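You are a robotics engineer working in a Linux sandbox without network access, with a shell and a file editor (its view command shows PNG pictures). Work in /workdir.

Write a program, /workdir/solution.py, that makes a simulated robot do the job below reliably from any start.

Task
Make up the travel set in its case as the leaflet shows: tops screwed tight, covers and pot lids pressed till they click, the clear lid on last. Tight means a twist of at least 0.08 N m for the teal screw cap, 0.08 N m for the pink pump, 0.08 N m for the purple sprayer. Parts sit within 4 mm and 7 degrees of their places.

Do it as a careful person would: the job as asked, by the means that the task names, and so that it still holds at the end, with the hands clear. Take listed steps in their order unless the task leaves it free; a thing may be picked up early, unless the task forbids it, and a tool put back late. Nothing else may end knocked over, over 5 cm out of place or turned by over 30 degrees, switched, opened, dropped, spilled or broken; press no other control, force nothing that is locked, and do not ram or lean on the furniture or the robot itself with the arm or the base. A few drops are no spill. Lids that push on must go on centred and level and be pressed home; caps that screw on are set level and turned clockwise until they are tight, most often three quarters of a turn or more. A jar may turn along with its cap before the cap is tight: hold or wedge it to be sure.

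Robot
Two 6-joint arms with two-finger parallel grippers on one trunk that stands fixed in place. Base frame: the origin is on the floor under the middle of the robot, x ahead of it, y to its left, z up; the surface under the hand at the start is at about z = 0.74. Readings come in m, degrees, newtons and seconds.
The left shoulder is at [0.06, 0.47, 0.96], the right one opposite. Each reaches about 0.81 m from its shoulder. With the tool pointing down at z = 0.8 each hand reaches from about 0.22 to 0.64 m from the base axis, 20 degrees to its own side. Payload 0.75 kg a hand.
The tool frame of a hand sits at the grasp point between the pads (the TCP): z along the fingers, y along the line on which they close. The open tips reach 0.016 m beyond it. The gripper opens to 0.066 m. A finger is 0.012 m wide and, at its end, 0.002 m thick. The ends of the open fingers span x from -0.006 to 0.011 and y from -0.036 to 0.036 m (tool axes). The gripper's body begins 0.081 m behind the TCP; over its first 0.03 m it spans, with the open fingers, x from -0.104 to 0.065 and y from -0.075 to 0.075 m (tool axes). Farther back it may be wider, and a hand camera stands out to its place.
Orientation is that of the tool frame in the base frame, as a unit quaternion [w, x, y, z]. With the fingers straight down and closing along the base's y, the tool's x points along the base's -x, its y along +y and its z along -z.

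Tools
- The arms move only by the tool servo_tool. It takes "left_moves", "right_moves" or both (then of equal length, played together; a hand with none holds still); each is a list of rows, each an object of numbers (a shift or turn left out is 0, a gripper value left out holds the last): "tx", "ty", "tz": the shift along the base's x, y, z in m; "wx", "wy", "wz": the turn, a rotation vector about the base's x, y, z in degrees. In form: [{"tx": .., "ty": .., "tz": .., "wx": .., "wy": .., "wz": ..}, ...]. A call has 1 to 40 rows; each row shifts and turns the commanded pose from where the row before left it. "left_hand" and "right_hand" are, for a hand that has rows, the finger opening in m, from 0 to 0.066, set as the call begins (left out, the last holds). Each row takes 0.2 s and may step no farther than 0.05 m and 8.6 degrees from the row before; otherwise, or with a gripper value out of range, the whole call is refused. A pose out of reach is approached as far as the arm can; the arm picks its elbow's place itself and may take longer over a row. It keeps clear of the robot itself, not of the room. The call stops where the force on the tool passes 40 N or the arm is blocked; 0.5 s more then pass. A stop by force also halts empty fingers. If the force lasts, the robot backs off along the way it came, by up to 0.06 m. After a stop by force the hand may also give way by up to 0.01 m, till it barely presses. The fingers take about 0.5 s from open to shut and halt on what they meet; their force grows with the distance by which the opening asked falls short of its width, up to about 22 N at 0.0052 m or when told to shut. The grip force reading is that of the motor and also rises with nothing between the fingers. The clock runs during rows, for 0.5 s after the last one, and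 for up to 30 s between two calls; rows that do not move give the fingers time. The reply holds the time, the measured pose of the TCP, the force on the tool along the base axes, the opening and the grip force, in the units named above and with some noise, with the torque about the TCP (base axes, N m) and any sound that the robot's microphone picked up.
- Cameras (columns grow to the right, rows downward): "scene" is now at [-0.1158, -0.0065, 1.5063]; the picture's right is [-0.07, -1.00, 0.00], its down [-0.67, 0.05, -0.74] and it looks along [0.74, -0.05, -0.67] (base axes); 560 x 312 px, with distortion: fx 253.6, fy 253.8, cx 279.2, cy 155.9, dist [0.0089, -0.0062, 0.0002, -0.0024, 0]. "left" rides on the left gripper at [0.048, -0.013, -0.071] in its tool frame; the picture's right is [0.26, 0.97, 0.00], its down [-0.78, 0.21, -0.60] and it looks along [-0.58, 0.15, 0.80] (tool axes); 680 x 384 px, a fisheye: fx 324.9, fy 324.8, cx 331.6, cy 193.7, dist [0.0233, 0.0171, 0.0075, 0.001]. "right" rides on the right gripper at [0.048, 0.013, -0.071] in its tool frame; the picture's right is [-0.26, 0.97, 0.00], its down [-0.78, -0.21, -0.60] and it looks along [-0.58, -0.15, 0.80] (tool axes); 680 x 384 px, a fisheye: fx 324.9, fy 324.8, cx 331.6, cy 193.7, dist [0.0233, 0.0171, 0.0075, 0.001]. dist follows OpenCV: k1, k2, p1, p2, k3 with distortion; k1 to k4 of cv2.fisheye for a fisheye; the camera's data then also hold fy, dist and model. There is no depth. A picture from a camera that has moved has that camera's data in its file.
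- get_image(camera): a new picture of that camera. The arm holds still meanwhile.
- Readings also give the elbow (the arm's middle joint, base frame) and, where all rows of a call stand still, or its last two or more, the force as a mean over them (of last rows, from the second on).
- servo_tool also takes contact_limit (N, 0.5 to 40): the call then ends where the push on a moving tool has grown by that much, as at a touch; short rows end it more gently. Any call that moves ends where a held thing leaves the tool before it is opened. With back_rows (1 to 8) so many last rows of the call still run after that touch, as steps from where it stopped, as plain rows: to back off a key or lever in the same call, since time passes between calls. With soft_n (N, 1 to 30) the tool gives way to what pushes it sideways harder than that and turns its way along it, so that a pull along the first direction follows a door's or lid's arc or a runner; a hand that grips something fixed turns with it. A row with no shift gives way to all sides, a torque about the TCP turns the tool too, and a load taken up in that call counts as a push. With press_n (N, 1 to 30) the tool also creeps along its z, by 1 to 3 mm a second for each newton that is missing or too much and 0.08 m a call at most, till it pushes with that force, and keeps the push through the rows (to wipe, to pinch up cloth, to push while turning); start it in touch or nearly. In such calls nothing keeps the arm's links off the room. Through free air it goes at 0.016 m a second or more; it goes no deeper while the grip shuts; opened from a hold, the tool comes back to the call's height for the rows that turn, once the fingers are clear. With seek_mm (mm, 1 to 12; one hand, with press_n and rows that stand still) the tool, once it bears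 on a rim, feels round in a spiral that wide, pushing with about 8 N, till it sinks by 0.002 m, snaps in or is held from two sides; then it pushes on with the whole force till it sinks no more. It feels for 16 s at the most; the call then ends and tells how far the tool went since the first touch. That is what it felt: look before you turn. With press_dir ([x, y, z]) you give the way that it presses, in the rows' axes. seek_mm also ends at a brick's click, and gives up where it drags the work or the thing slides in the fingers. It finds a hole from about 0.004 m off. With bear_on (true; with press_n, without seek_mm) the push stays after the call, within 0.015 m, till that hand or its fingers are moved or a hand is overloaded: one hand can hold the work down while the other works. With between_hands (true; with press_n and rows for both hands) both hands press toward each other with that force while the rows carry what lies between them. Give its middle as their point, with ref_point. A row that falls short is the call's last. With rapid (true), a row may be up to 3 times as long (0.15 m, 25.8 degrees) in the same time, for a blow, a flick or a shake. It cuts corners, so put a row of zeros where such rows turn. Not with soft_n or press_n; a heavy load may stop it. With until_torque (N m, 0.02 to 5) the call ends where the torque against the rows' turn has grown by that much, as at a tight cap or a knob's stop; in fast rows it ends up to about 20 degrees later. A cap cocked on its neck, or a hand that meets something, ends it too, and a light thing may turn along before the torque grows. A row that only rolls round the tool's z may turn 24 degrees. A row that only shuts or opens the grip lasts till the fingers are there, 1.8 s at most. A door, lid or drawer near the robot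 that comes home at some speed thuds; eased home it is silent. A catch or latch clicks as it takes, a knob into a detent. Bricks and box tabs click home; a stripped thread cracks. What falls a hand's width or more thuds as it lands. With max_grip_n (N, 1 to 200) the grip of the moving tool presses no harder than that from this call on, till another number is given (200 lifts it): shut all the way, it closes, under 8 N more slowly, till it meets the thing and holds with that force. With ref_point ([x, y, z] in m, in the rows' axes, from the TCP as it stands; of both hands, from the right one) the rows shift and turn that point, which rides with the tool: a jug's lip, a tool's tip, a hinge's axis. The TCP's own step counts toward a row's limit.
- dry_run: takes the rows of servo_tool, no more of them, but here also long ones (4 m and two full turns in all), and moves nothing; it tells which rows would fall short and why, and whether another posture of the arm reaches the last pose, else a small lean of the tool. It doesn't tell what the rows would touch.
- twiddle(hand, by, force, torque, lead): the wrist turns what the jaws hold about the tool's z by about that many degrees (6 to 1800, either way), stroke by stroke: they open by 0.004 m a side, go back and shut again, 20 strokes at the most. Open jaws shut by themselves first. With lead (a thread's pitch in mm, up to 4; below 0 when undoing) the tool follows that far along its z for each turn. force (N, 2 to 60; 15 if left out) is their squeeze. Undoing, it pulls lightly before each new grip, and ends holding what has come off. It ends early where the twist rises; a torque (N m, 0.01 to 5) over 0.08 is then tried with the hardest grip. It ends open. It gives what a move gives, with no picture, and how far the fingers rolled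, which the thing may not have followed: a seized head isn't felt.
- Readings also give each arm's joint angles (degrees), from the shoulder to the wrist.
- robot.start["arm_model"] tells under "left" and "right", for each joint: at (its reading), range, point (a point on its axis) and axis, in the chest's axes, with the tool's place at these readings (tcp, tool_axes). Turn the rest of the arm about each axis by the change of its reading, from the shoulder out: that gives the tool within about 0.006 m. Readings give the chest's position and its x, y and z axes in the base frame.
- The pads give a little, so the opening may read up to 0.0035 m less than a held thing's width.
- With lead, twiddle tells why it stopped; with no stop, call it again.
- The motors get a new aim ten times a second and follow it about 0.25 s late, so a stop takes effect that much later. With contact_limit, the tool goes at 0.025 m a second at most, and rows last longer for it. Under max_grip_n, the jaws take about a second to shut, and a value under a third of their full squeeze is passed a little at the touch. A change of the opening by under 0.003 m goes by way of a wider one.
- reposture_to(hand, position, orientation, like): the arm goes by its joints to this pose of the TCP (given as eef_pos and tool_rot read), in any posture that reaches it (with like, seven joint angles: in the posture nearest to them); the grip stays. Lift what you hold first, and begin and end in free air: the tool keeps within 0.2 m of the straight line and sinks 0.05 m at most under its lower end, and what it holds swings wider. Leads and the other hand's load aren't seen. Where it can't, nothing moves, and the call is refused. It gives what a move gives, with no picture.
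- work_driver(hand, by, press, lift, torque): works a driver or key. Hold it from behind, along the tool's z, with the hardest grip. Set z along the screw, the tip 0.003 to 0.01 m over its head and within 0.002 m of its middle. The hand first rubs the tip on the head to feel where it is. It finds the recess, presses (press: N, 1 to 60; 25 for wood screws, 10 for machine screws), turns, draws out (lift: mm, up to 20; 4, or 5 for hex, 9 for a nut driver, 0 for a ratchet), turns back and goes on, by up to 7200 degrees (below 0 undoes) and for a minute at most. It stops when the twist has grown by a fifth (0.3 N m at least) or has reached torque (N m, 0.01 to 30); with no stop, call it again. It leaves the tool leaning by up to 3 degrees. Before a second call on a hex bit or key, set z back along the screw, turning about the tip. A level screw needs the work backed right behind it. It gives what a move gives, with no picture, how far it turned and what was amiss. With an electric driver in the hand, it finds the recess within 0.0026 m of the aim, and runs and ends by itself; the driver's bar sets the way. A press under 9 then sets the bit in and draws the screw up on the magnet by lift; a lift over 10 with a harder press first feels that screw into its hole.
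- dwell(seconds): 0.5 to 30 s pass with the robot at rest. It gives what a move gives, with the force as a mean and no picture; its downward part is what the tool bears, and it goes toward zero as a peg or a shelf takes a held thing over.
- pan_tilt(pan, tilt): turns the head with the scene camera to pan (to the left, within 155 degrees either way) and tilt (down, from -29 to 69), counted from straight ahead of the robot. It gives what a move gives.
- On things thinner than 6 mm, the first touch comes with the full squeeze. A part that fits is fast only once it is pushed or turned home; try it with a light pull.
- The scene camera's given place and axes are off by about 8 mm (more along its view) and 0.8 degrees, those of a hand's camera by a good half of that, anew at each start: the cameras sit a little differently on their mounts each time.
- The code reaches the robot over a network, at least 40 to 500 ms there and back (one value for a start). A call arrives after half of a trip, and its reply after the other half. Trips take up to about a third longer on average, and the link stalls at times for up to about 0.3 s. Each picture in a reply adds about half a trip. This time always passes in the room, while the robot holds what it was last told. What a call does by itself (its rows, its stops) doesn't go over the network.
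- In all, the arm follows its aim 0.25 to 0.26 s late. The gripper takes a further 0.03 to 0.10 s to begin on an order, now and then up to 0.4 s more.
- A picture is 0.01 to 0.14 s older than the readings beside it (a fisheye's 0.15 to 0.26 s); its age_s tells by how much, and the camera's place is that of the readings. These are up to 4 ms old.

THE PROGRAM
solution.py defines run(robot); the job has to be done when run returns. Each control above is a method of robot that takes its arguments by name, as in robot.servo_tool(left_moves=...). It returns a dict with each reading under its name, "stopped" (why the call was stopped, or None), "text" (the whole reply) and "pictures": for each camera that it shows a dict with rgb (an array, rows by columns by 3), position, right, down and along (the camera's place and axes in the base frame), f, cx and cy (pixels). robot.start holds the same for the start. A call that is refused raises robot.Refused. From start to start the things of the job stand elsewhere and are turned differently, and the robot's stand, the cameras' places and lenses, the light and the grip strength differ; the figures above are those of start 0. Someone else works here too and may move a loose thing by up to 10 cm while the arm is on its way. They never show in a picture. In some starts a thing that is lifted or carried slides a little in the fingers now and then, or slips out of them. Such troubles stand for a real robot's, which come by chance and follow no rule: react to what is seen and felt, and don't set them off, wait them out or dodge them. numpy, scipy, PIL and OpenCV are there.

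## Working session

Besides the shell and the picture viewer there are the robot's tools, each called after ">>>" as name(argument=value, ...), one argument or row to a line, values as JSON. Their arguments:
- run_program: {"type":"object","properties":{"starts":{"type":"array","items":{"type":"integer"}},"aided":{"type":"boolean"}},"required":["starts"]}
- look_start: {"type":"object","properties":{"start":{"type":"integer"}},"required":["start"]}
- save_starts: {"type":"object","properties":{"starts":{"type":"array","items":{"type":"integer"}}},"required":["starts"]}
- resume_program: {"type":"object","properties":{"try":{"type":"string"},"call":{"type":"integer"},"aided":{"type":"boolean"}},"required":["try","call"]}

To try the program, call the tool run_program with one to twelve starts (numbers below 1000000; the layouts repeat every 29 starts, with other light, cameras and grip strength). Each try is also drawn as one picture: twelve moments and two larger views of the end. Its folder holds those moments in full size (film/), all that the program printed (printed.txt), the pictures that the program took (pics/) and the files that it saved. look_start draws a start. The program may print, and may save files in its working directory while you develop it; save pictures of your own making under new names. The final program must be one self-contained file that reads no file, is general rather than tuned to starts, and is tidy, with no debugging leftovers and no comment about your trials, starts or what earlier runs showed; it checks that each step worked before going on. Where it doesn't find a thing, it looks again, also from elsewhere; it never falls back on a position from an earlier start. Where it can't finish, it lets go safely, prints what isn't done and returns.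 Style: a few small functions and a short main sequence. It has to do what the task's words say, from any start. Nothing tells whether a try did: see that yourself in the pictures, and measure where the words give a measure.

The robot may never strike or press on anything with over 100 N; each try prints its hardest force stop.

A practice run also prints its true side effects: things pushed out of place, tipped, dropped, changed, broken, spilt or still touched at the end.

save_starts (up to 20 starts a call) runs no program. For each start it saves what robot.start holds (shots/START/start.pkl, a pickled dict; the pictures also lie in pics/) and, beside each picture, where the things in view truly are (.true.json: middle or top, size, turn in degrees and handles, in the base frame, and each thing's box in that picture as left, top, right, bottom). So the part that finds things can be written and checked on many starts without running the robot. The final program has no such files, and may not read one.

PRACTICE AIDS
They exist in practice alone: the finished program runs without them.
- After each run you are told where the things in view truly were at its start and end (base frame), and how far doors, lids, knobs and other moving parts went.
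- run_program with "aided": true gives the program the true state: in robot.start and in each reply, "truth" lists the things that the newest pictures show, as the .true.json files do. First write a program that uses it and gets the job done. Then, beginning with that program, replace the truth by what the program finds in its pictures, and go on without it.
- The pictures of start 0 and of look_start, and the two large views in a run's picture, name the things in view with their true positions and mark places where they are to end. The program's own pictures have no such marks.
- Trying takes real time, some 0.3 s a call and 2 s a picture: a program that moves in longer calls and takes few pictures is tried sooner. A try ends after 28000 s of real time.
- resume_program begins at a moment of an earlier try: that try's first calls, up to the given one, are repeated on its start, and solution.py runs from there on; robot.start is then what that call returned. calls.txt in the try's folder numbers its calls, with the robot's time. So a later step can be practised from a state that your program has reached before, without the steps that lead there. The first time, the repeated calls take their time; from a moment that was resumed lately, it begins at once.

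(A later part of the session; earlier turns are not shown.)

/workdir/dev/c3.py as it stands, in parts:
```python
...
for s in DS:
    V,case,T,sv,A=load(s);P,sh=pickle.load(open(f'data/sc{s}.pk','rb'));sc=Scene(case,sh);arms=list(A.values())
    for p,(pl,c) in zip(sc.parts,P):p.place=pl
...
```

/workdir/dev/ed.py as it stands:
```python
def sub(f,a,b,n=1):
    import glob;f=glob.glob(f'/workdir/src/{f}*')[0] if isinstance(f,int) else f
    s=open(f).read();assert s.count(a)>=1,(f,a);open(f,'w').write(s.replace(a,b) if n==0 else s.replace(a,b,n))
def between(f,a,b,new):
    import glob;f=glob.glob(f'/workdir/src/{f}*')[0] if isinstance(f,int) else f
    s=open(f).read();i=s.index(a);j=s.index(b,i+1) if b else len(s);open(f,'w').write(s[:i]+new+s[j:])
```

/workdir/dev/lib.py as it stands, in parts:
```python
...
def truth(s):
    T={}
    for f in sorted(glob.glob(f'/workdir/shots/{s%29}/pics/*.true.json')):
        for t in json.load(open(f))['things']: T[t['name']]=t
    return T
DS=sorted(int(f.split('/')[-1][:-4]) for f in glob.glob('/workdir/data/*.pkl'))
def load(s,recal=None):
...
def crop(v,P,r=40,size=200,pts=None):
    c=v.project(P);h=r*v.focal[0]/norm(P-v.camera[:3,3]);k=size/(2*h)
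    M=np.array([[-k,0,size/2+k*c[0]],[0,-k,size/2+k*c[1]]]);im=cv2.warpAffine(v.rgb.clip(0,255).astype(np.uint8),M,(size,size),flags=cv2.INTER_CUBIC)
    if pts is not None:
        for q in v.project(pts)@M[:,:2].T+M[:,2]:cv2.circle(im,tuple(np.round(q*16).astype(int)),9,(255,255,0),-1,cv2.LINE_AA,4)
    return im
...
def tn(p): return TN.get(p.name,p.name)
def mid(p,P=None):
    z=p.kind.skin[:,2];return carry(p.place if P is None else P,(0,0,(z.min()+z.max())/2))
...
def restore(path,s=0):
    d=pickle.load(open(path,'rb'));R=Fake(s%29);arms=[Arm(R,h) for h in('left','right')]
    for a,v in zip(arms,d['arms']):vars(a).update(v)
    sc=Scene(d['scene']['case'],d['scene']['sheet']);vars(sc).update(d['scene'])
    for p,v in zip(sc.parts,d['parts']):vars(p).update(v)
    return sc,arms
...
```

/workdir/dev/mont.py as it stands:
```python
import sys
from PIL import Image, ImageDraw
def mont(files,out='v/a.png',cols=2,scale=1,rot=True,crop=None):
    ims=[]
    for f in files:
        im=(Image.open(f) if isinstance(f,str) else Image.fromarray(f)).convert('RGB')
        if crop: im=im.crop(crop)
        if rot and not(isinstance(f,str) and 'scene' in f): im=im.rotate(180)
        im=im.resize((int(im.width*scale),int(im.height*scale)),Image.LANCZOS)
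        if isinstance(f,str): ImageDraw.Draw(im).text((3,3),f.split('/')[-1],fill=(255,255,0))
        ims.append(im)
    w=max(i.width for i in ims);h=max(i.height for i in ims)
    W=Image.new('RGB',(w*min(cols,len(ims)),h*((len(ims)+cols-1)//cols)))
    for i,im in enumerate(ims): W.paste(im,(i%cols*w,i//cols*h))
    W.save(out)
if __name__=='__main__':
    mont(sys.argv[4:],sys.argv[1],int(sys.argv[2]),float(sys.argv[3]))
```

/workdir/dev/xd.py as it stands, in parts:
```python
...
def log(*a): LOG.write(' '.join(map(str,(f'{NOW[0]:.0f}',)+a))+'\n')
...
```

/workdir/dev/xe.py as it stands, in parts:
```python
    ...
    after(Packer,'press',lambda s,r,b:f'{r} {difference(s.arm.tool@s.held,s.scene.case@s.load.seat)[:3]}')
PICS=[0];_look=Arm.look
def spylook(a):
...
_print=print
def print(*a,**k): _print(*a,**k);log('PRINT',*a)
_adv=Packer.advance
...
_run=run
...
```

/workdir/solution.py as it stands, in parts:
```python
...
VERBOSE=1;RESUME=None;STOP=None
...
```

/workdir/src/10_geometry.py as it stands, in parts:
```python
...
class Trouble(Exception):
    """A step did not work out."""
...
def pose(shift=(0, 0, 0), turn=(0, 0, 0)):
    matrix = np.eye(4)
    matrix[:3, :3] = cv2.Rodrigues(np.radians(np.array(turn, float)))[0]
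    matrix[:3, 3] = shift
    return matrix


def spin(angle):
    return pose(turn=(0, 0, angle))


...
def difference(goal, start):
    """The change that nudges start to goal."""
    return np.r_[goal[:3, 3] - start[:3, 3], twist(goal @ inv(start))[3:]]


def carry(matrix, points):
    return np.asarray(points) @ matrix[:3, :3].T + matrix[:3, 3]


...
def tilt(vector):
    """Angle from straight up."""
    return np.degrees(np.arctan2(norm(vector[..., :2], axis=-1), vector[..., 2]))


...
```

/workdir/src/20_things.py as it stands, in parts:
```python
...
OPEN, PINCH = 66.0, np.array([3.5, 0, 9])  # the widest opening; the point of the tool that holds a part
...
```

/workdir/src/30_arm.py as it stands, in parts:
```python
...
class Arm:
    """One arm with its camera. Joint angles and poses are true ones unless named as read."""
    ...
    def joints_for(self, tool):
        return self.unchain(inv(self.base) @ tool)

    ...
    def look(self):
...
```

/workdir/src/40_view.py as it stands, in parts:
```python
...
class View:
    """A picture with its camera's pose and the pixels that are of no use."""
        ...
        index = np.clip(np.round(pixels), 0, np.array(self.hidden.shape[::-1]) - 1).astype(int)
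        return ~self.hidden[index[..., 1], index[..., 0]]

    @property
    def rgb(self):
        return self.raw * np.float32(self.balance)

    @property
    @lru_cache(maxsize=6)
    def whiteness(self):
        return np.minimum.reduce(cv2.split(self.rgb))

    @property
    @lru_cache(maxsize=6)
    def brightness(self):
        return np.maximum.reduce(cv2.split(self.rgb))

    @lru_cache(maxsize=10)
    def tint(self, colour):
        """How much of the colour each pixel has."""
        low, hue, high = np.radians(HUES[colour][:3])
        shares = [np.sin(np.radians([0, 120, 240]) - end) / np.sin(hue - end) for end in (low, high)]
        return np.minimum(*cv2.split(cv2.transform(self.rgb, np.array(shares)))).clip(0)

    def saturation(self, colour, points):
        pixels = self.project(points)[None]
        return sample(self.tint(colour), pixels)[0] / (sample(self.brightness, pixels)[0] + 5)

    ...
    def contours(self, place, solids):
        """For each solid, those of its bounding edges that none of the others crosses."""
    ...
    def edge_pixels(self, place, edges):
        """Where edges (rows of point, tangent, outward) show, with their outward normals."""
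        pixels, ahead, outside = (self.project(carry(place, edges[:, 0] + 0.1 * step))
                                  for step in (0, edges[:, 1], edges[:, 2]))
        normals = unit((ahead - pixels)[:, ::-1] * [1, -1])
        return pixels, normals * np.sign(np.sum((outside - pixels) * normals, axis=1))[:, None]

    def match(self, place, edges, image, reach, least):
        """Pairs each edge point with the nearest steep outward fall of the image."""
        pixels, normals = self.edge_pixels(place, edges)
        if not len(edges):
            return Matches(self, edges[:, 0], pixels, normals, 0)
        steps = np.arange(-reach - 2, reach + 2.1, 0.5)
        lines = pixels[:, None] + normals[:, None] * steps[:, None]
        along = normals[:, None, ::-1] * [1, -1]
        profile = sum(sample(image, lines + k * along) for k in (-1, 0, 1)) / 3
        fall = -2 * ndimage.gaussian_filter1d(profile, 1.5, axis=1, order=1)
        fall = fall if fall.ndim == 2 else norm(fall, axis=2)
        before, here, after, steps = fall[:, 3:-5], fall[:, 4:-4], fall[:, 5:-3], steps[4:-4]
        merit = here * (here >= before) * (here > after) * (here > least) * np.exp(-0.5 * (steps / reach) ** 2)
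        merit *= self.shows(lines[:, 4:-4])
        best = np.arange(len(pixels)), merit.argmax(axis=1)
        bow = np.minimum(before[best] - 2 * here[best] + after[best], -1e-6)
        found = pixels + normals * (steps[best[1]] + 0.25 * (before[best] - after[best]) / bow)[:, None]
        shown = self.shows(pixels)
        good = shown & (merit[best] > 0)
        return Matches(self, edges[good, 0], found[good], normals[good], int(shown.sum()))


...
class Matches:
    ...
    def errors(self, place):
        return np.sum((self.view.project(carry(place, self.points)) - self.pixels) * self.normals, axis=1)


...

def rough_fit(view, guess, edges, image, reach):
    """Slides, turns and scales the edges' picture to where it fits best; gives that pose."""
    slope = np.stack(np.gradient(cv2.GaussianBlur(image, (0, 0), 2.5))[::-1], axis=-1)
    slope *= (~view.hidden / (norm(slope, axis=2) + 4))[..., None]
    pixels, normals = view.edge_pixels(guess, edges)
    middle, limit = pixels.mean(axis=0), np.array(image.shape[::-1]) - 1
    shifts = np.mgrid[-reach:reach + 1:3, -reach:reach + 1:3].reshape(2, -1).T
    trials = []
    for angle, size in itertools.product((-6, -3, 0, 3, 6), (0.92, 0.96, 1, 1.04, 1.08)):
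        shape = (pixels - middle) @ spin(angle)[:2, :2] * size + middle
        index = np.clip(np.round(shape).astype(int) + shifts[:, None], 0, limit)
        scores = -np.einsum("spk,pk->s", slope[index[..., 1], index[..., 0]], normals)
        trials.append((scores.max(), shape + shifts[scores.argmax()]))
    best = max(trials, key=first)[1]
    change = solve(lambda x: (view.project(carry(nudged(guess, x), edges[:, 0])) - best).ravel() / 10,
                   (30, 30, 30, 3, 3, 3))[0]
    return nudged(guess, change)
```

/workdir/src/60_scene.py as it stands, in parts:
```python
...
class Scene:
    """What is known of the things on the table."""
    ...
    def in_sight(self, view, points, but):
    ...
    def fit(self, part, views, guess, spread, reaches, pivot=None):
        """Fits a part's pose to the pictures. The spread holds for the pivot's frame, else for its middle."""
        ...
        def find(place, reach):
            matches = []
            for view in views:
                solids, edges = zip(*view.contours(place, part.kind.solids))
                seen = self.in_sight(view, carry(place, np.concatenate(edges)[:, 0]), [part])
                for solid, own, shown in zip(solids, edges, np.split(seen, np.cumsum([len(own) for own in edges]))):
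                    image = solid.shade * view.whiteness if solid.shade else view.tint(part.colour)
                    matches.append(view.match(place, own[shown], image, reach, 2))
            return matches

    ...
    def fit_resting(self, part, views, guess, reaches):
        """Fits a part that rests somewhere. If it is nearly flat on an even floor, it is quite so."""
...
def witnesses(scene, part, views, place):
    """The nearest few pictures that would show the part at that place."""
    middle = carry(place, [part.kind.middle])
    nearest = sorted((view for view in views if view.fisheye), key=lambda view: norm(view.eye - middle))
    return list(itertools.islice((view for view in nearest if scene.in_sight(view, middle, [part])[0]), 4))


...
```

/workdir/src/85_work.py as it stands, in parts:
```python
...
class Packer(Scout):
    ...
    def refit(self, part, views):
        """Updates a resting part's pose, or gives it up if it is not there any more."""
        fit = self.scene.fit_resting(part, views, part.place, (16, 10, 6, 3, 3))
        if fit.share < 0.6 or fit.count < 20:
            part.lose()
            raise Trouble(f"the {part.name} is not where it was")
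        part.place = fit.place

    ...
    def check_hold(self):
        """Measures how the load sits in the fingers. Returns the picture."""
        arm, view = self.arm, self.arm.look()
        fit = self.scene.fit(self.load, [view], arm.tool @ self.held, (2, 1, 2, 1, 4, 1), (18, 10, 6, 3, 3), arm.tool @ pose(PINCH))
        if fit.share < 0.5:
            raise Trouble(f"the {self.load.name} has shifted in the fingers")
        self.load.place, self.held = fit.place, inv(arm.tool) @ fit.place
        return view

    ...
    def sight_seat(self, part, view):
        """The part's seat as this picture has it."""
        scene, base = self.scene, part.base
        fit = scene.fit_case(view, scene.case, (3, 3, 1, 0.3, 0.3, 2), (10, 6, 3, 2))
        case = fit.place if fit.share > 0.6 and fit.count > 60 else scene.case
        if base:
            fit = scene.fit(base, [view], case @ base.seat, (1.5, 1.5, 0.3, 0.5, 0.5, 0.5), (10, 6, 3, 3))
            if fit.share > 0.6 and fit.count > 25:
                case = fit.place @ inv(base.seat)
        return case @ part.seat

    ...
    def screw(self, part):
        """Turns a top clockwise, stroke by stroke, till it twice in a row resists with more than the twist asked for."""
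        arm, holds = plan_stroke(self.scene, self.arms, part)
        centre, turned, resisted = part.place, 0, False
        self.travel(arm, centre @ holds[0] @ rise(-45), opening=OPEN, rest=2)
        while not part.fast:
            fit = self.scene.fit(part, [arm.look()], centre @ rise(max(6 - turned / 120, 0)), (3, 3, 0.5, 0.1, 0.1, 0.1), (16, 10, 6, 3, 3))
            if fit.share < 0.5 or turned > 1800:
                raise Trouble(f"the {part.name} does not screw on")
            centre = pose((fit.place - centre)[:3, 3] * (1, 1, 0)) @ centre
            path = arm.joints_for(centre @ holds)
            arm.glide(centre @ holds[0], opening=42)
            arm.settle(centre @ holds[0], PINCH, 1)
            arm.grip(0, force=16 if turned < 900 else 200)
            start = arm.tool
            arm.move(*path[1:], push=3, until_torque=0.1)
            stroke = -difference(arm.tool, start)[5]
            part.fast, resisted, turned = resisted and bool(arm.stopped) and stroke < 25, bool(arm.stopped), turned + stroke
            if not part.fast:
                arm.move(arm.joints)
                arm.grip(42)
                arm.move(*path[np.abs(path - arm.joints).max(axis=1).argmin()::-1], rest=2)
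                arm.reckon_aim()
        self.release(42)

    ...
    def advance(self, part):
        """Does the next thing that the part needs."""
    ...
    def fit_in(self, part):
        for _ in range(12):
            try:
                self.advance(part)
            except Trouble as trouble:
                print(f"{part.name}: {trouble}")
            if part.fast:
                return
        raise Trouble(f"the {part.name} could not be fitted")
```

```bash
cd /workdir && cat >> dev/lib.py <<'EOF'
def unpickle(f):
    with open(f,'rb') as h:
        while True:
            try:yield pickle.load(h)
            except EOFError:return
class Run:
    def __init__(r,pat='*'):
        r.dir=sorted(glob.glob(f'/workdir/runs/{pat}'))[-1];r.s=int(r.dir.split('start')[1]);r.D=list(unpickle(r.dir+'/looks.pkl'))
        r.states=sorted(int(f.split('state')[-1][:-4]) for f in glob.glob(r.dir+'/state[0-9]*.pkl'))
    def state(r,n): 
        k=[k for k in r.states if k<=n];return restore(f"{r.dir}/state{k[-1] if k else ''}.pkl",r.s)
    def view(r,i):
        x=r.D[i-1];sc,arms=r.state(x['n']);a=arms[x['side']=='right'];a.reading,a.opening=x['reading'],x['w'];p=dict(x['pic'],rgb=cv2.imdecode(x['pic']['rgb'],1))
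        a.robot.get_image=lambda camera:dict(pictures={camera:p});v=a.look();v.truth={t['name']:t for t in x['truth'] or()};return v,sc,a
def part(sc,n): return [p for p in sc.parts if p.name==n][0]
def cpts(v,p,place): return carry(place,np.concatenate([e for _,e in v.contours(place,p.kind.solids)])[::2,0])
EOF
cat > dev/d1.py <<'EOF'
exec(open('dev/lib.py').read())
r=Run();ims=[]
for i,n in((43,'teal bottle'),(60,'teal screw cap'),(61,'teal screw cap'),(67,'teal screw cap'),(68,'teal bottle'),(69,'teal bottle'),(70,'teal screw cap')):
    v,sc,a=r.view(i);p=part(sc,n)
    if p.place is None:p.place=last
    last=p.place;ims.append(crop(v,carry(p.place,(0,0,70 if i in(68,69) else 10)),45,300,cpts(v,p,p.place)));print(i,v.truth.get(tn(p)))
mont(ims,'v/a.png',4,1,False)
EOF
python dev/d1.py
```

```text
43 {'name': 'teal travel bottle', 'centre': [0.419, 0.263, 0.79], 'size': [0.035, 0.035, 0.084], 'yaw': 172.0, 'tilt': 0, 'foot_top_z': [0.748, 0.832]}
60 {'name': 'teal screw cap', 'centre': [0.382, 0.077, 0.757], 'size': [0.026, 0.026, 0.018], 'yaw': 46.0, 'tilt': 0, 'foot_top_z': [0.748, 0.766]}
61 {'name': 'teal screw cap', 'centre': [0.382, 0.077, 0.757], 'size': [0.026, 0.026, 0.018], 'yaw': 46.0, 'tilt': 0, 'foot_top_z': [0.748, 0.766]}
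67 {'name': 'teal screw cap', 'centre': [0.382, 0.077, 0.757], 'size': [0.026, 0.026, 0.018], 'yaw': 46.0, 'tilt': 0, 'foot_top_z': [0.748, 0.766]}
68 {'name': 'teal travel bottle', 'centre': [0.522, 0.173, 0.796], 'size': [0.035, 0.035, 0.084], 'yaw': -90.0, 'tilt': 0, 'foot_top_z': [0.754, 0.838]}
69 {'name': 'teal travel bottle', 'centre': [0.522, 0.173, 0.796], 'size': [0.035, 0.035, 0.084], 'yaw': -90.0, 'tilt': 0, 'foot_top_z': [0.754, 0.838]}
70 {'name': 'teal screw cap', 'centre': [0.523, 0.175, 0.838], 'size': [0.026, 0.026, 0.018], 'yaw': -25.0, 'tilt': 0, 'foot_top_z': [0.829, 0.847]}
```

View /workdir/v/a.png

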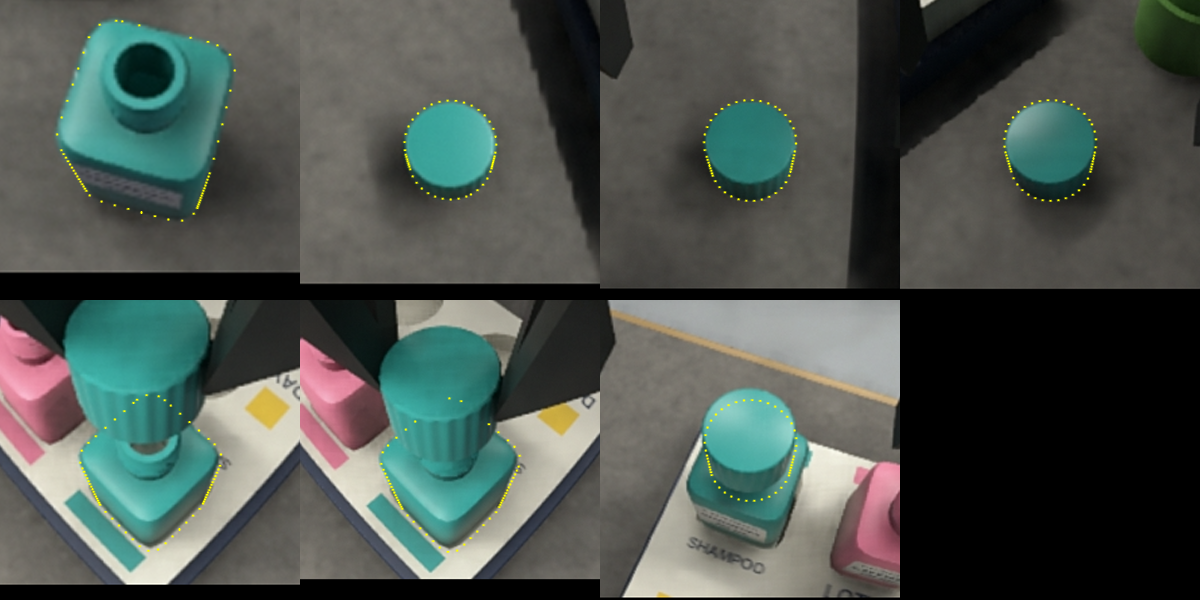

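```bash
cd /workdir && python - <<'EOF'
exec(open('dev/ed.py').read())
sub(40,'''    def saturation(self, colour, points):''','''    @lru_cache(maxsize=6)
    def purity(self, colour):
        """The tint with light and shade evened out. Its edges are easier to find, but less exact."""
        return 100 * self.tint(colour) / (self.brightness + 15)

    def saturation(self, colour, points):''')
sub(60,"image = solid.shade * view.whiteness if solid.shade else view.tint(part.colour)","image = solid.shade * view.whiteness if solid.shade else (view.purity if reach > MODE else view.tint)(part.colour)")
EOF
cat > dev/d2.py <<'EOF'
exec(open('dev/lib.py').read())
r=Run('027*');rng=np.random.default_rng(0)
for I,n in(((42,43),'teal bottle'),((43,),'teal bottle'),((52,),'pink bottle'),((52,53),'pink bottle'),((56,57),'purple bottle'),((60,),'teal screw cap'),((60,61),'teal screw cap'),((66,67),'teal screw cap')):
    X=[r.view(i) for i in I];V=[x[0] for x in X];sc=X[0][1];p=part(sc,n);o=[]
    for MODE in(99,4,0):
        R=[]
        for k in range(8):
            g=pose(carry(spin(45*k),(k,0,0)))@p.place;f=sc.fit_resting(p,V,g,(16,10,6,3,3));R.append(f'{f.share:.1f}/{norm(mid(p,f.place)-mid(p)):.1f}')
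        print(n[:8],MODE,*R)
EOF
python dev/d2.py
```

```text
teal bot 99 0.5/4.6 0.5/4.6 0.9/0.2 0.9/0.2 0.5/4.6 0.5/4.6 0.9/0.2 0.9/0.2
teal bot 4 0.5/4.6 0.5/4.6 0.9/0.2 0.9/0.2 0.9/0.2 0.9/0.2 0.5/4.6 0.5/4.6
teal bot 0 0.5/5.1 0.5/5.2 0.9/0.3 0.9/0.3 0.9/0.3 0.9/0.3 0.5/5.1 0.5/5.2
teal bot 99 0.5/4.6 0.5/4.6 0.9/0.2 0.9/0.2 0.5/4.6 0.5/4.6 0.9/0.2 0.9/0.2
teal bot 4 0.5/4.6 0.5/4.6 0.9/0.2 0.9/0.2 0.9/0.2 0.9/0.2 0.5/4.6 0.5/4.6
teal bot 0 0.5/5.1 0.5/5.2 0.9/0.3 0.9/0.3 0.9/0.3 0.9/0.3 0.5/5.1 0.5/5.2
pink bot 99 1.0/1.4 1.0/1.3 1.0/1.3 1.0/0.0 1.0/1.2 1.0/3.4 1.0/1.9 1.0/3.4
pink bot 4 1.0/0.0 1.0/0.0 1.0/1.4 1.0/1.3 1.0/0.0 1.0/4.1 1.0/0.0 1.0/3.4
pink bot 0 1.0/0.1 1.0/0.1 0.9/0.3 0.9/0.3 0.9/0.2 1.0/4.1 1.0/0.0 1.0/3.2
pink bot 99 1.0/0.4 1.0/0.4 1.0/0.4 1.0/0.4 1.0/0.4 1.0/0.4 1.0/0.4 1.0/0.4
pink bot 4 1.0/0.4 1.0/0.4 1.0/0.4 1.0/0.4 1.0/0.4 1.0/0.4 1.0/0.4 1.0/0.4
pink bot 0 0.9/0.4 0.9/0.4 0.9/0.4 0.9/0.4 0.9/0.4 0.9/0.4 0.9/0.4 0.9/0.4
purple b 99 1.0/0.3 1.0/0.3 1.0/0.3 1.0/0.3 1.0/0.3 1.0/0.3 1.0/0.3 1.0/0.3
purple b 4 1.0/0.3 1.0/0.3 1.0/0.3 1.0/0.3 1.0/0.3 1.0/0.3 1.0/0.3 1.0/0.3
purple b 0 1.0/0.3 1.0/0.3 1.0/0.3 1.0/0.3 1.0/0.3 1.0/0.3 1.0/0.3 1.0/0.3
teal scr 99 0.9/0.2 1.0/0.1 0.9/0.1 0.9/0.1 0.9/0.2 0.9/0.1 0.9/0.1 0.9/0.1
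teal scr 4 0.9/0.2 0.9/0.1 0.9/0.1 0.9/0.2 0.9/0.1 0.6/3.2 0.6/3.5 0.9/0.1
teal scr 0 1.0/0.2 1.0/0.2 1.0/2.8 1.0/0.2 1.0/0.2 0.9/2.7 0.9/2.5 1.0/0.2
teal scr 99 0.5/5.1 0.4/4.9 0.4/4.8 0.5/3.8 0.6/4.1 0.4/4.8 1.0/0.1 0.6/3.1
teal scr 4 1.0/0.1 1.0/0.1 1.0/0.1 1.0/0.1 1.0/0.1 1.0/0.1 1.0/0.1 1.0/0.1
teal scr 0 1.0/0.2 1.0/0.2 1.0/0.2 1.0/0.1 1.0/0.2 1.0/0.2 1.0/0.2 1.0/0.1Traceback (most recent call last):
  File "/workdir/dev/d2.py", line 8, in <module>
    g=pose(carry(spin(45*k),(k,0,0)))@p.place;f=sc.fit_resting(p,V,g,(16,10,6,3,3));R.append(f'{f.share:.1f}/{norm(mid(p,f.place)-mid(p)):.1f}')
      ~~~~~~~~~~~~~~~~~~~~~~~~~~~~~~~^~~~~~~~
ValueError: matmul: Input operand 1 does not have enough dimensions (has 0, gufunc core with signature (n?,k),(k,m?)->(n?,m?) requires 1)
```

```bash
cd /workdir && python - <<'EOF'
exec(open('dev/ed.py').read())
between(40,'''    @lru_cache(maxsize=6)
    def purity''','''    def saturation''','')
sub(60,"(view.purity if reach > MODE else view.tint)(part.colour)","view.tint(part.colour)")
sub(40,'''def rough_fit(''','''def surest(attempt):
    """The best of a narrow search and, unless that is convincing, of wider ones."""
    fits = []
    for reaches in ((4, 3, 3), (9, 5, 3, 3), (18, 10, 6, 3, 3)):
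        if not fits or fits[-1].share < 0.9:
            fits.append(attempt(reaches))
    return max(fits, key=lambda fit: fit.share)


def rough_fit(''')
sub(85,'''        fit = self.scene.fit_resting(part, views, part.place, (16, 10, 6, 3, 3))
        if fit.share < 0.6 or''','''        fit = surest(lambda reaches: self.scene.fit_resting(part, views, part.place, reaches))
        if fit.share < 0.7 or''')
sub(85,'''fit = self.scene.fit(self.load, [view], arm.tool @ self.held, (2, 1, 2, 1, 4, 1), (18, 10, 6, 3, 3), arm.tool @ pose(PINCH))''',
'''fit = surest(lambda reaches: self.scene.fit(self.load, [view], arm.tool @ self.held, (2, 1, 2, 1, 4, 1), reaches, arm.tool @ pose(PINCH)))''')
sub(85,'''fit = scene.fit(base, [view], case @ base.seat, (1.5, 1.5, 0.3, 0.5, 0.5, 0.5), (10, 6, 3, 3))''','''fit = scene.fit(base, [view], case @ base.seat, (1, 1, 0.3, 0.3, 0.3, 0.5), (6, 3, 3))''')
between(85,'''            fit = self.scene.fit(part, [arm.look()], centre''','''            path = arm.joints_for(centre @ holds)''','''            centre = self.sight_seat(part, arm.look())
''')
sub(85,'''            start = arm.tool
''','''            if abs(arm.opening - 24.5) > 3 or turned > 1800:
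                raise Trouble(f"the {part.name} does not screw on")
            start = arm.tool
''')
sub('dev/xe.py',"PICS=[0];","""_move=Arm.move
def mv(a,*p,**k):
    s=a.tool;_move(a,*p,**k)
    if 'until_torque' in k and VERBOSE:log('   stroke',difference(a.tool,s),f'w{a.opening:.1f}')
Arm.move=mv
PICS=[0];""")
EOF
dev/mk 1 "('027_start4',215)"
```

```text
(no output)
```

>>> resume_program(
  try="027_start4",
  call=215,
  aided=true,
)

```text
start 4: the program crashed; ended at 945 s after 306 calls; force stops 0; side effects: none; picture: runs/028_start4/film.png
truly, at the start (base frame, m): teal travel bottle middle [0.419, 0.263, 0.79], turned 172.0 degrees; pink travel bottle middle [0.327, 0.484, 0.79], turned -179.0 degrees; purple travel bottle middle [0.336, 0.557, 0.782], turned -143.0 degrees; yellow travel pot middle [0.351, -0.068, 0.768], turned -37.0 degrees; green travel pot middle [0.383, 0.006, 0.768], turned -109.0 degrees; clear case lid middle [0.514, 0.426, 0.816], turned 68.0 degrees; teal screw cap middle [0.382, 0.077, 0.757], turned 46.0 degrees; pink pump middle [0.548, -0.328, 0.753], turned 30.0 degrees; purple sprayer middle [0.322, -0.263, 0.761], turned -21.0 degrees; pink pump cover middle [0.411, -0.1, 0.762], turned -105.0 degrees; purple sprayer cover middle [0.32, -0.208, 0.762], turned 21.0 degrees; yellow pot lid middle [0.512, -0.194, 0.756], turned -16.0 degrees; green pot lid middle [0.521, -0.26, 0.756], turned 27.0 degrees; brown felt board middle [0.455, 0.118, 0.771], turned -90.0 degrees; travel case middle [0.495, 0.118, 0.764], turned -90.0 degrees
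truly, at the end (base frame, m): teal travel bottle middle [0.522, 0.174, 0.796], turned -90.0 degrees; pink travel bottle middle [0.521, 0.118, 0.796], turned -89.0 degrees; purple travel bottle middle [0.522, 0.063, 0.796], turned -90.0 degrees; yellow travel pot middle [0.351, -0.068, 0.768], turned -37.0 degrees; green travel pot middle [0.383, 0.006, 0.768], turned -109.0 degrees; clear case lid middle [0.514, 0.426, 0.816], turned 68.0 degrees; teal screw cap middle [0.522, 0.174, 0.832], turned -24.0 degrees; pink pump middle [0.521, 0.118, 0.82], turned 81.0 degrees; purple sprayer middle [0.404, -0.214, 0.765], turned -132.0 degrees; pink pump cover middle [0.411, -0.1, 0.762], turned -105.0 degrees; purple sprayer cover middle [0.32, -0.208, 0.762], turned 21.0 degrees; yellow pot lid middle [0.512, -0.194, 0.756], turned -16.0 degrees; green pot lid middle [0.521, -0.26, 0.756], turned 27.0 degrees; pink t-shirt middle [0.734, -0.406, 0.781], its own corners (two of the hem, then the upper outer ends) [[0.815, -0.41, 0.745], [0.729, -0.429, 0.746], [0.713, -0.324, 0.755], [0.792, -0.465, 0.75]], the middle of its top edge [0.639, -0.353, 0.746], 16% lying open; small washing tub middle [0.74, -0.402, 0.785], turned 90.0 degrees; brown felt board middle [0.455, 0.118, 0.771], turned -90.0 degrees
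truly, parts that move: pedal bin lid turns from 0 (shut) to 94 (open) degrees: -0 at the start, -0 to -0 on the way, -0 at the end
teal bottle: the teal bottle has not clicked
pink bottle: the pink bottle has not clicked
purple bottle: the purple bottle has not clicked
purple sprayer: the purple sprayer is not where it was
purple sprayer: the purple sprayer is not where it was
purple sprayer: the purple sprayer is not where it was
purple sprayer: the purple sprayer is not where it was
purple sprayer: the purple sprayer is not where it was
purple sprayer: the purple sprayer is not where it was
purple sprayer: the purple sprayer is not where it was
purple sprayer: the purple sprayer is not where it was
purple sprayer: the purple sprayer is not where it was
purple sprayer: the purple sprayer is not where it was
purple sprayer: the purple sprayer is not where it was
Traceback (most recent call last):
  File "solution.py", line 1711, in run
    try:_run(spy)
        ~~~~^^^^^
  File "solution.py", line 1616, in run
    packer.fit_in(part)
    ~~~~~~~~~~~~~^^^^^^
  File "solution.py", line 1609, in fit_in
    raise Trouble(f"the {part.name} could not be fitted")
<run_path>.Trouble: the purple sprayer could not be fitted
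```

```bash
cd /workdir && dev/lg
```

```text
0 == teal bottle call 215
0 PRINT teal bottle: the teal bottle has not clicked
0 == pink bottle call 215
0 PRINT pink bottle: the pink bottle has not clicked
0 == purple bottle call 215
0 PRINT purple bottle: the purple bottle has not clicked
0 == teal screw cap call 215
374 sight_seat [1.3 0.9 -0.3 0 0 -0.1] 0.91/105 0.77/47
388 stroke [-6.5 -2.2 1.3 0 0.1 -161.7] w24.1
398 sight_seat [0.8 0.8 -0.5 0.1 0 0.1] 0.90/64 0.78/45
412 stroke [-8.2 -3 -1.6 0.1 0.2 -162.7] w24.9
421 sight_seat [0.3 0.7 -0.4 0.1 0 -0.3] 0.92/67 0.80/47
431 stroke [-5.6 -4.4 -1.8 0.5 -0.1 -162] w24.6
440 sight_seat [0.2 1 -0.4 0 0 0.4] 0.92/68 0.73/43
456 stroke [-5.1 -2.8 -1.2 -0.6 0.5 -162.4] w24.7
465 sight_seat [-0.4 1.3 -0.4 0 0 0.5] 0.89/64 0.76/45
474 !! stopped in row 13 (left hand): the torque grew by the amount asked; the commanded pose is now the measured one
474 stroke [-1.8 -5.4 -1 0.2 -0.9 -74.1] w24.7
480 sight_seat [0.4 1.2 -0.5 0 0 0] 0.89/65 0.81/47
485 !! stopped in row 3 (left hand): the torque grew by the amount asked; the commanded pose is now the measured one
485 stroke [0.7 -0.9 -0.6 0 0 -7] w25.0
491 find_case_again 
493 == pink pump call 268
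493 pick pink pump R10 a120 l30>20 c27 @322,124,t105
501 refit #8 [-0.2 1.5 0 0 -0.1 0.1] 1.00/139
503 refit #9 [0.2 -0.1 0 0 0 -0] 0.98/275
509 set_down 
516 check_hold #10 [-0.2 0.3 1.2 0 0 -0.1] 0.94/88 w24.4
524 == pink pump call 285
524 pick pink pump L10 a-70 l35>70 c14
534 refit #11 [-1.5 -0.9 -2.9 15 -7.8 0.2] 0.90/140
536 refit #12 [-0.4 1.3 3.3 -11.8 -0.8 -1.1] 0.89/346
548 check_hold #13 [-0.7 0.3 -0.8 0.3 -4 0.8] 0.59/73 w24.3
548 sight_seat [0.2 1.1 -0.1 0.1 0 0.1] 0.93/93 1.00/30
562 sink True [-0.5 -1.5 21.6 -0.3 0.1 0.1]
563 check_hold #14 [-0.5 0 0.2 0.2 -2.1 0.2] 0.58/44 w24.3
563 sight_seat [0.5 0.8 0 0.1 0 -0.1] 0.82/31 1.00/30
571 sink True [0.5 -0.2 6.1 -0.2 0.1 0.4]
576 == pink pump call 318
584 sight_seat [0 -0.3 0.3 0 0 -0.1] 0.98/157 0.57/28
596 stroke [-0.2 -0.4 -2.8 0.4 0.1 -161.8] w23.6
605 sight_seat [-0.2 -0.3 0.1 0 0 -0.1] 0.97/156 0.53/26
614 stroke [-0.6 1.7 -1.3 0.8 -0.4 -162.1] w24.6
623 sight_seat [-0.1 -0.3 -0.1 0 0 -0.1] 0.96/153 0.51/25
633 stroke [-1.3 -0.5 -1.3 0.4 -0.6 -162.4] w24.3
642 sight_seat [0.4 -0.2 0 0.1 0.1 -0.4] 0.94/153 0.62/31
653 stroke [-1.1 -0.2 -1.3 0.5 0.4 -161.8] w24.6
662 sight_seat [0.1 -0.3 0.1 0 0 -0.1] 0.97/155 0.52/26
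670 !! stopped in row 13 (left hand): the torque grew by the amount asked; the commanded pose is now the measured one
670 stroke [-0.2 0.7 -0.3 0.4 -0.2 -71.2] w24.2
676 sight_seat [0.7 -0.1 -0.3 0.1 0.1 -0.4] 0.95/153 0.61/30
684 !! stopped in row 3 (left hand): the torque grew by the amount asked; the commanded pose is now the measured one
684 stroke [-0.7 1.3 3.2 0.2 -0.1 -4.9] w24.5
689 find_case_again 
692 == purple sprayer call 368
692 pick purple sprayer R10 a70 l43>70 c16
700 recover 
705 PRINT purple sprayer: the purple sprayer is not where it was
705 == purple sprayer call 374
705 search 
705 look_round [305.5 -259 757.2]
717 take_stock cpu 7
717 pick purple sprayer R10 a-110 l4>5 c21 @396,-202,t105
722 refit #27 [-0.6 0.2 -0.5 -0.4 1.1 -0.2] 0.93/221
724 refit #28 [0.1 0 0.1 0.2 -0.4 -0] 0.91/429
732 set_down 
736 check_hold #29 [-1 -0.4 1.7 -0.1 0.3 0.7] 0.77/151 w24.3
744 == purple sprayer call 399
744 pick purple sprayer R10 a60 l45>60 c14
751 recover 
755 PRINT purple sprayer: the purple sprayer is not where it was
755 == purple sprayer call 404
755 search 
755 look_round [399.6 -207.8 761.4]
768 take_stock cpu 9
768 pick purple sprayer R10 a60 l46>60 c14
771 recover 
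776 PRINT purple sprayer: the purple sprayer is not where it was
776 == purple sprayer call 417
776 search 
776 look_round [400 -208 763.2]
788 take_stock cpu 11
788 pick purple sprayer R10 a60 l46>60 c14
792 recover 
797 PRINT purple sprayer: the purple sprayer is not where it was
797 == purple sprayer call 430
797 search 
797 look_round [400.1 -208.1 763.2]
809 take_stock cpu 12
809 pick purple sprayer R10 a60 l46>60 c14
813 recover 
817 PRINT purple sprayer: the purple sprayer is not where it was
817 == purple sprayer call 443
817 search 
817 look_round [400.1 -208 763.2]
830 take_stock cpu 14
830 pick purple sprayer R10 a60 l46>60 c14
835 recover 
840 PRINT purple sprayer: the purple sprayer is not where it was
840 == purple sprayer call 456
840 search 
840 look_round [400.3 -208 763.2]
852 take_stock cpu 17
852 pick purple sprayer R10 a60 l46>60 c14
857 recover 
862 PRINT purple sprayer: the purple sprayer is not where it was
862 == purple sprayer call 469
862 search 
862 look_round [399.9 -208.1 763]
875 take_stock cpu 20
875 pick purple sprayer R10 a60 l46>60 c14
878 recover 
883 PRINT purple sprayer: the purple sprayer is not where it was
883 == purple sprayer call 482
883 search 
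883 look_round [400.1 -207.9 763.1]
895 take_stock cpu 21
895 pick purple sprayer R10 a60 l46>60 c14
898 recover 
903 PRINT purple sprayer: the purple sprayer is not where it was
903 == purple sprayer call 495
903 search 
903 look_round [399.9 -208 763.1]
916 take_stock cpu 22
916 pick purple sprayer R10 a60 l46>60 c14
919 recover 
924 PRINT purple sprayer: the purple sprayer is not where it was
924 == purple sprayer call 508
924 search 
924 look_round [400.1 -207.9 763]
936 take_stock cpu 24
936 pick purple sprayer R10 a60 l46>60 c14
940 recover 
945 PRINT purple sprayer: the purple sprayer is not where it was
```

```bash
cd /workdir && cat > dev/d1.py <<'EOF'
exec(open('dev/lib.py').read())
r=Run();ims=[]
for i,n in((22,'purple sprayer'),(27,'purple sprayer'),(28,'purple sprayer'),(30,'purple sprayer'),(35,'purple sprayer'),(36,'purple sprayer'),(37,'purple sprayer'),(11,'pink pump')):
    v,sc,a=r.view(i);p=part(sc,n)
    if p.place is None:p.place=last
    last=p.place;ims.append(crop(v,carry(p.place,(0,0,0)),55,300,cpts(v,p,p.place)));t=v.truth.get(tn(p));f=surest(lambda re:sc.fit_resting(p,[v],p.place,re));print(i,t['centre'],t['tilt'],t['size'],t['foot_top_z'],tilt(p.place[:,2]),f.share,f.count)
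mont(ims,'v/a.png',4,1,False)
EOF
python dev/d1.py
```

```text
22 [0.358, -0.3, 0.758] 105 [0.026, 0.026, 0.089] [0.731, 0.784] 110.26813109446024 0.06220095693779904 13
27 [0.358, -0.3, 0.758] 105 [0.026, 0.026, 0.089] [0.731, 0.784] 110.26813109446024 0.12781954887218044 17
28 [0.358, -0.3, 0.758] 105 [0.026, 0.026, 0.089] [0.731, 0.784] 110.26813109446024 0.03317535545023697 7
30 [0.404, -0.214, 0.765] 105 [0.026, 0.026, 0.089] [0.739, 0.792] 104.89148140094407 0.5595854922279793 108
35 [0.404, -0.214, 0.765] 105 [0.026, 0.026, 0.089] [0.739, 0.792] 104.89148140094407 0.7244897959183674 142
36 [0.404, -0.214, 0.765] 105 [0.026, 0.026, 0.089] [0.739, 0.792] 104.89148140094407 0.8833333333333333 212
37 [0.404, -0.214, 0.765] 105 [0.026, 0.026, 0.089] [0.739, 0.792] 104.89148140094407 0.994475138121547 180
11 [0.331, 0.107, 0.765] 105 [0.026, 0.026, 0.089] [0.737, 0.794] 105.0279309471092 0.9032258064516129 140
```

View /workdir/v/a.png

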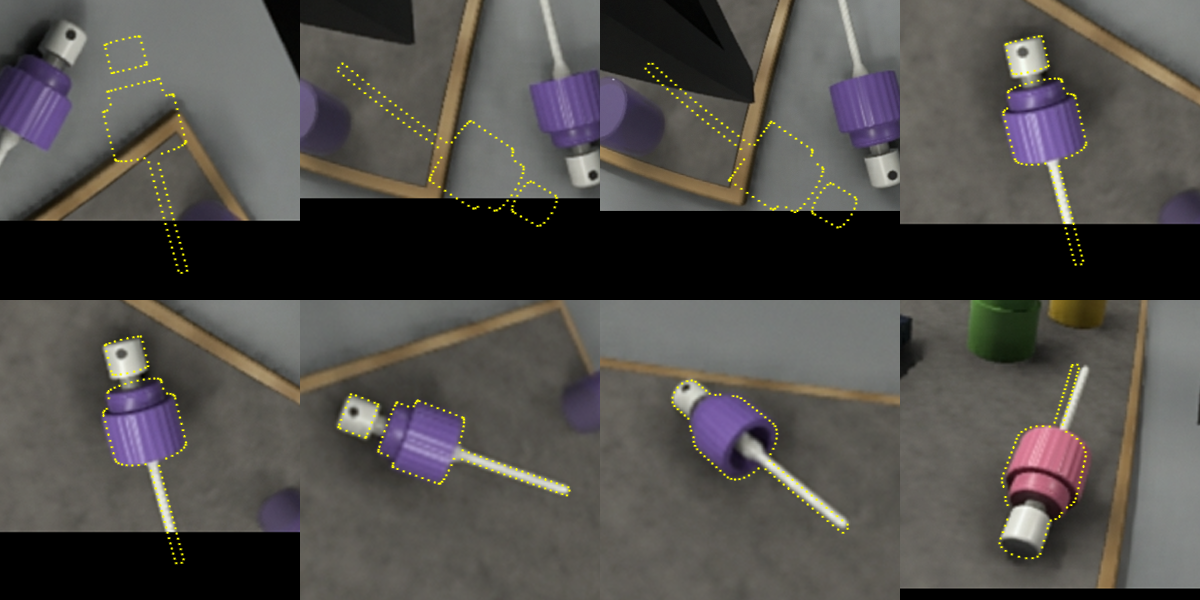

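```bash
cd /workdir && cat >> dev/lib.py <<'EOF'
def detail(sc,p,v,place,reach=3):
    o=[]
    for s,e in v.contours(place,p.kind.solids):
        e=e[sc.in_sight(v,carry(place,e[:,0]),[p])];m=v.match(place,e,s.shade*v.whiteness if s.shade else v.tint(p.colour),reach,2);x=m.errors(place)
        o.append(f'{len(x)}/{m.sought} {np.percentile(x,[10,50,90]).round(1) if len(x) else ""}')
    return ' | '.join(o)+f' d{norm(v.eye-place[:3,3]):.0f}'
EOF
cat > dev/d2.py <<'EOF'
exec(open('dev/lib.py').read())
r=Run();ims=[]
for i,n in((30,'purple sprayer'),(35,'purple sprayer'),(36,'purple sprayer'),(37,'purple sprayer'),(11,'pink pump'),(12,'pink pump'),(9,'pink pump')):
    v,sc,a=r.view(i);p=part(sc,n)
    if p.place is None:p.place=last
    last=p.place;f=surest(lambda re:sc.fit_resting(p,[v],p.place,re));print(i,round(f.share,2),detail(sc,p,v,f.place));g=sc.fit(p,[v],p.place,(3,3,3,5,5,5),(9,5,3,3));print('  ',round(g.share,2),difference(g.place,f.place))
    ims.append(crop(v,carry(p.place,(0,0,0)),55,300,cpts(v,p,f.place)))
mont(ims,'v/a.png',4,1,False)
EOF
python dev/d2.py
```

```text
30 0.56 41/73 [-2.6  0.5  1. ] | 35/37 [-3.  -1.7  0.1] | 51/51 [-2.2 -0.2  0.2] | 33/33 [0.  0.1 0.2] d165
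   0.86 [-0.8   0.35 -4.54  1.03  0.65 -0.24]
35 0.72 43/72 [-0.8  0.3  0.7] | 35/35 [-1.5 -0.1  1. ] | 49/49 [-2.2 -0.6  0.1] | 39/39 [0.  0.1 0.2] d169
   0.86 [-0.26  0.09 -1.89  4.44  3.56 -0.66]
36 0.88 74/74 [-0.   0.3  1.2] | 35/35 [-0.1  0.2  0.4] | 51/51 [-2.1  0.2  0.6] | 80/80 [-0.1 -0.   0.4] d234
   0.95 [-3.54 -0.1  -6.34 -1.38 -0.61  0.75]
37 0.99 74/75 [0.1 0.3 0.6] | 7/7 [0.8 0.9 1.1] | 31/31 [-0.1  0.3  0.6] | 68/68 [-0.1 -0.   0.2] d231
   0.99 [-0.15 -1.98 -3.53 -0.94  0.12  0.57]
11 0.9 69/72 [-1.1 -0.6  0. ] | 3/3 [-1.4 -1.4 -1.2] | 30/31 [-1.3  0.4  0.8] | 49/49 [-0.1  0.1  0.5] d179
   0.9 [-0.34  1.48  2.63 -8.54  4.32 -1.41]
12 0.89 72/72 [-0.8 -0.2  1.4] | 21/21 [-0.5  0.2  0.6] | 39/43 [-0.3  0.1  0.8] | 65/66 [-0.   0.3  1.4] d128
   0.91 [ 0.23 -0.52 -0.75 -0.06  9.99 -1.93]
9 0.95 78/78 [0.1 0.4 1. ] | 0/0  | 21/22 [0.3 1.4 2.8] | 42/42 [-0.2  0.   0.4] d112
   0.97 [ 0.42 -0.98 -0.79  0.91  0.31 -0.13]
```

```bash
cd /workdir && cat > dev/d3.py <<'EOF'
exec(open('dev/lib.py').read())
_t=View.tint.__wrapped__
def mk(c):
    @lru_cache(maxsize=10)
    def t(v,col): return _t(v,col) if c is None else (60+c)*_t(v,col)/(v.brightness+c)
    return t
src=open('src/60_scene.py').read().replace("view.tint(part.colour)","EDGE(view,part.colour)");exec(src)
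R={}
for s in DS:
    V,case,T,sv,A=load(s);P,sh=pickle.load(open(f'data/sc{s}.pk','rb'));sc=Scene(case,sh)
    for p,(pl,c) in zip(sc.parts,P):p.place=pl
    for p in sc.parts[:-1]:
        if p.place is None:continue
        W=witnesses(sc,p,V,p.place)
        for c in(None,60,25,10):
            EDGE=mk(c)
            for k,vs in enumerate((W[:1],W)):
                f=sc.fit_resting(p,vs,pose((1,-1,0))@p.place,(4,3,3));R.setdefault((c,k),[]).append((f.share,norm(mid(p,f.place)-T[tn(p)]['c']),abs(tilt(f.place[:,2])-T[tn(p)]['tilt']),norm(W[0].eye-p.middle)))
    del V
for k,v in sorted(R.items(),key=lambda x:x[0][1]):v=np.array(v);print(k,np.percentile(v[:,0],[0,3,10,50]),np.percentile(v[:,1],[50,90,97]),np.percentile(v[:,2],[90,97]),np.median(v[:,3]))
r=Run('028*')
for i in(30,35,36,11,12):
    v,sc,a=r.view(i);sc.__class__=Scene;p=part(sc,'purple sprayer' if i>20 else 'pink pump')
    if p.place is None:p.place=last
    last=p.place;o=[]
    for c in(None,60,25,10):EDGE=mk(c);o.append(surest(lambda re:sc.fit_resting(p,[v],p.place,re)).share)
    print(i,np.array(o))
EOF
python dev/d3.py
```

```text
(None, 0) [0.75 0.82 0.87 0.98] [0.92 1.86 3.28] [2.47 9.36] 287.2223439733071
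(60, 0) [0.77 0.82 0.89 0.98] [0.94 1.96 2.84] [2.   7.53] 287.2223439733071
(25, 0) [0.77 0.79 0.89 0.98] [0.96 1.99 3.04] [2.   8.17] 287.2223439733071
(10, 0) [0.74 0.78 0.86 0.98] [0.95 2.04 3.01] [2.   8.19] 287.2223439733071
(None, 1) [0.66 0.8  0.87 0.95] [0.5  1.24 1.51] [1.99 2.22] 287.2223439733071
(60, 1) [0.6  0.8  0.86 0.94] [0.53 1.24 1.66] [1.99 2.9 ] 287.2223439733071
(25, 1) [0.6  0.78 0.86 0.94] [0.56 1.29 1.68] [2.   3.45] 287.2223439733071
(10, 1) [0.57 0.78 0.85 0.93] [0.57 1.31 1.69] [2.   3.46] 287.2223439733071
30 [0.56 0.71 0.72 0.71]
35 [0.72 0.75 0.76 0.74]
36 [0.88 0.93 0.94 0.94]
11 [0.9  0.92 0.93 0.91]
12 [0.89 0.87 0.84 0.83]
```

```bash
cd /workdir && python - <<'EOF'
exec(open('dev/ed.py').read())
sub(40,'''    def saturation(self, colour, points):''','''    @lru_cache(maxsize=6)
    def purity(self, colour):
        """The tint with light and shade somewhat evened out."""
        return 120 * self.tint(colour) / (self.brightness + 60)

    def saturation(self, colour, points):''')
sub(40,'''    @lru_cache(maxsize=10)
    def tint''','''    @lru_cache(maxsize=4)
    def tint''')
sub(40,'''    def match(self, place, edges, image, reach, least):
        """Pairs each edge point with the nearest steep outward fall of the image."""
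        pixels, normals = self.edge_pixels(place, edges)
''','''    def match(self, place, edges, image, reach, least, zoom=1):
        """Pairs each edge point with the nearest steep outward fall of the image. So many pixels as zoom count as one."""
        (pixels, normals), reach = self.edge_pixels(place, edges), reach * zoom
''')
sub(40,"found[good], normals[good], int","found[good], normals[good] / zoom, int")
sub(60,'''view.tint(part.colour)
                    matches.append(view.match(place, own[shown], image, reach, 2))''','''view.purity(part.colour)
                    matches.append(view.match(place, own[shown], image, reach, 2, zoom))''')
sub(60,'''                for solid, own, shown in zip(''','''                zoom = max(1, np.sqrt(300 / norm(view.eye - pivot[:3, 3])))
                for solid, own, shown in zip(''')
sub(85,"fit.share < 0.7 or","fit.share < 0.62 or")
sub(85,'''        for _ in range(12):
            try:
                self.advance(part)
            except Trouble as trouble:
                print(f"{part.name}: {trouble}")
            if part.fast:
                return
''','''        for _ in range(5):
            if part.fast:
                return
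            try:
                self.advance(part)
            except Trouble as trouble:
                print(f"{part.name}: {trouble}")
''')
sub('dev/xe.py',"    try:_run(spy)\n    except SystemExit:pass","    try:_run(spy)\n    except (SystemExit,Trouble) as e:log('ENDED',e)")
sub('dev/xe.py',"def print(*a,**k): _print(*a,**k);log","def print(*a,**k): log")
EOF
dev/mk 1 "('028_start4',399)"; head -3 runs/028_start4/calls.txt; grep -n "^399 \|^184 " runs/028_start4/calls.txt
```

```text
1 2.3 s servo_tool
2 5.1 s servo_tool
3 6.7 s pan_tilt
184:184 320.7 s get_image
399:399 744.4 s servo_tool
```

>>> resume_program(
  try="028_start4",
  call=399,
  aided=true,
)

```text
start 4: the program ran to its end; ended at 1103 s after 217 calls; force stops 0; side effects: none; picture: runs/029_start4/film.png
truly, at the start (base frame, m): teal travel bottle middle [0.419, 0.263, 0.79], turned 172.0 degrees; pink travel bottle middle [0.327, 0.484, 0.79], turned -179.0 degrees; purple travel bottle middle [0.336, 0.557, 0.782], turned -143.0 degrees; yellow travel pot middle [0.351, -0.068, 0.768], turned -37.0 degrees; green travel pot middle [0.383, 0.006, 0.768], turned -109.0 degrees; clear case lid middle [0.514, 0.426, 0.816], turned 68.0 degrees; teal screw cap middle [0.382, 0.077, 0.757], turned 46.0 degrees; pink pump middle [0.548, -0.328, 0.753], turned 30.0 degrees; purple sprayer middle [0.322, -0.263, 0.761], turned -21.0 degrees; pink pump cover middle [0.411, -0.1, 0.762], turned -105.0 degrees; purple sprayer cover middle [0.32, -0.208, 0.762], turned 21.0 degrees; yellow pot lid middle [0.512, -0.194, 0.756], turned -16.0 degrees; green pot lid middle [0.521, -0.26, 0.756], turned 27.0 degrees; brown felt board middle [0.455, 0.118, 0.771],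 turned -90.0 degrees; travel case middle [0.495, 0.118, 0.764], turned -90.0 degrees
truly, at the end (base frame, m): teal travel bottle middle [0.523, 0.174, 0.796], turned -89.0 degrees; pink travel bottle middle [0.523, 0.118, 0.796], turned -91.0 degrees; purple travel bottle middle [0.522, 0.062, 0.796], turned -90.0 degrees; yellow travel pot middle [0.351, -0.068, 0.768], turned -37.0 degrees; green travel pot middle [0.383, 0.006, 0.768], turned -109.0 degrees; clear case lid middle [0.514, 0.426, 0.816], turned 68.0 degrees; teal screw cap middle [0.523, 0.174, 0.832], turned -24.0 degrees; pink pump middle [0.468, 0.055, 0.798], turned -60.0 degrees; purple sprayer middle [0.522, 0.062, 0.82], turned -1.0 degrees; pink pump cover middle [0.523, 0.11, 0.843], turned -168.0 degrees; purple sprayer cover middle [0.32, -0.208, 0.762], turned 21.0 degrees; yellow pot lid middle [0.512, -0.194, 0.756], turned -16.0 degrees; green pot lid middle [0.521, -0.26, 0.756], turned 27.0 degrees; travel case middle [0.495, 0.118, 0.764], turned -90.0 degrees; brown felt board middle [0.455, 0.118, 0.771], turned -90.0 degrees; travel set leaflet middle [0.783, 0.178, 0.873], turned -79.0 degrees
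```

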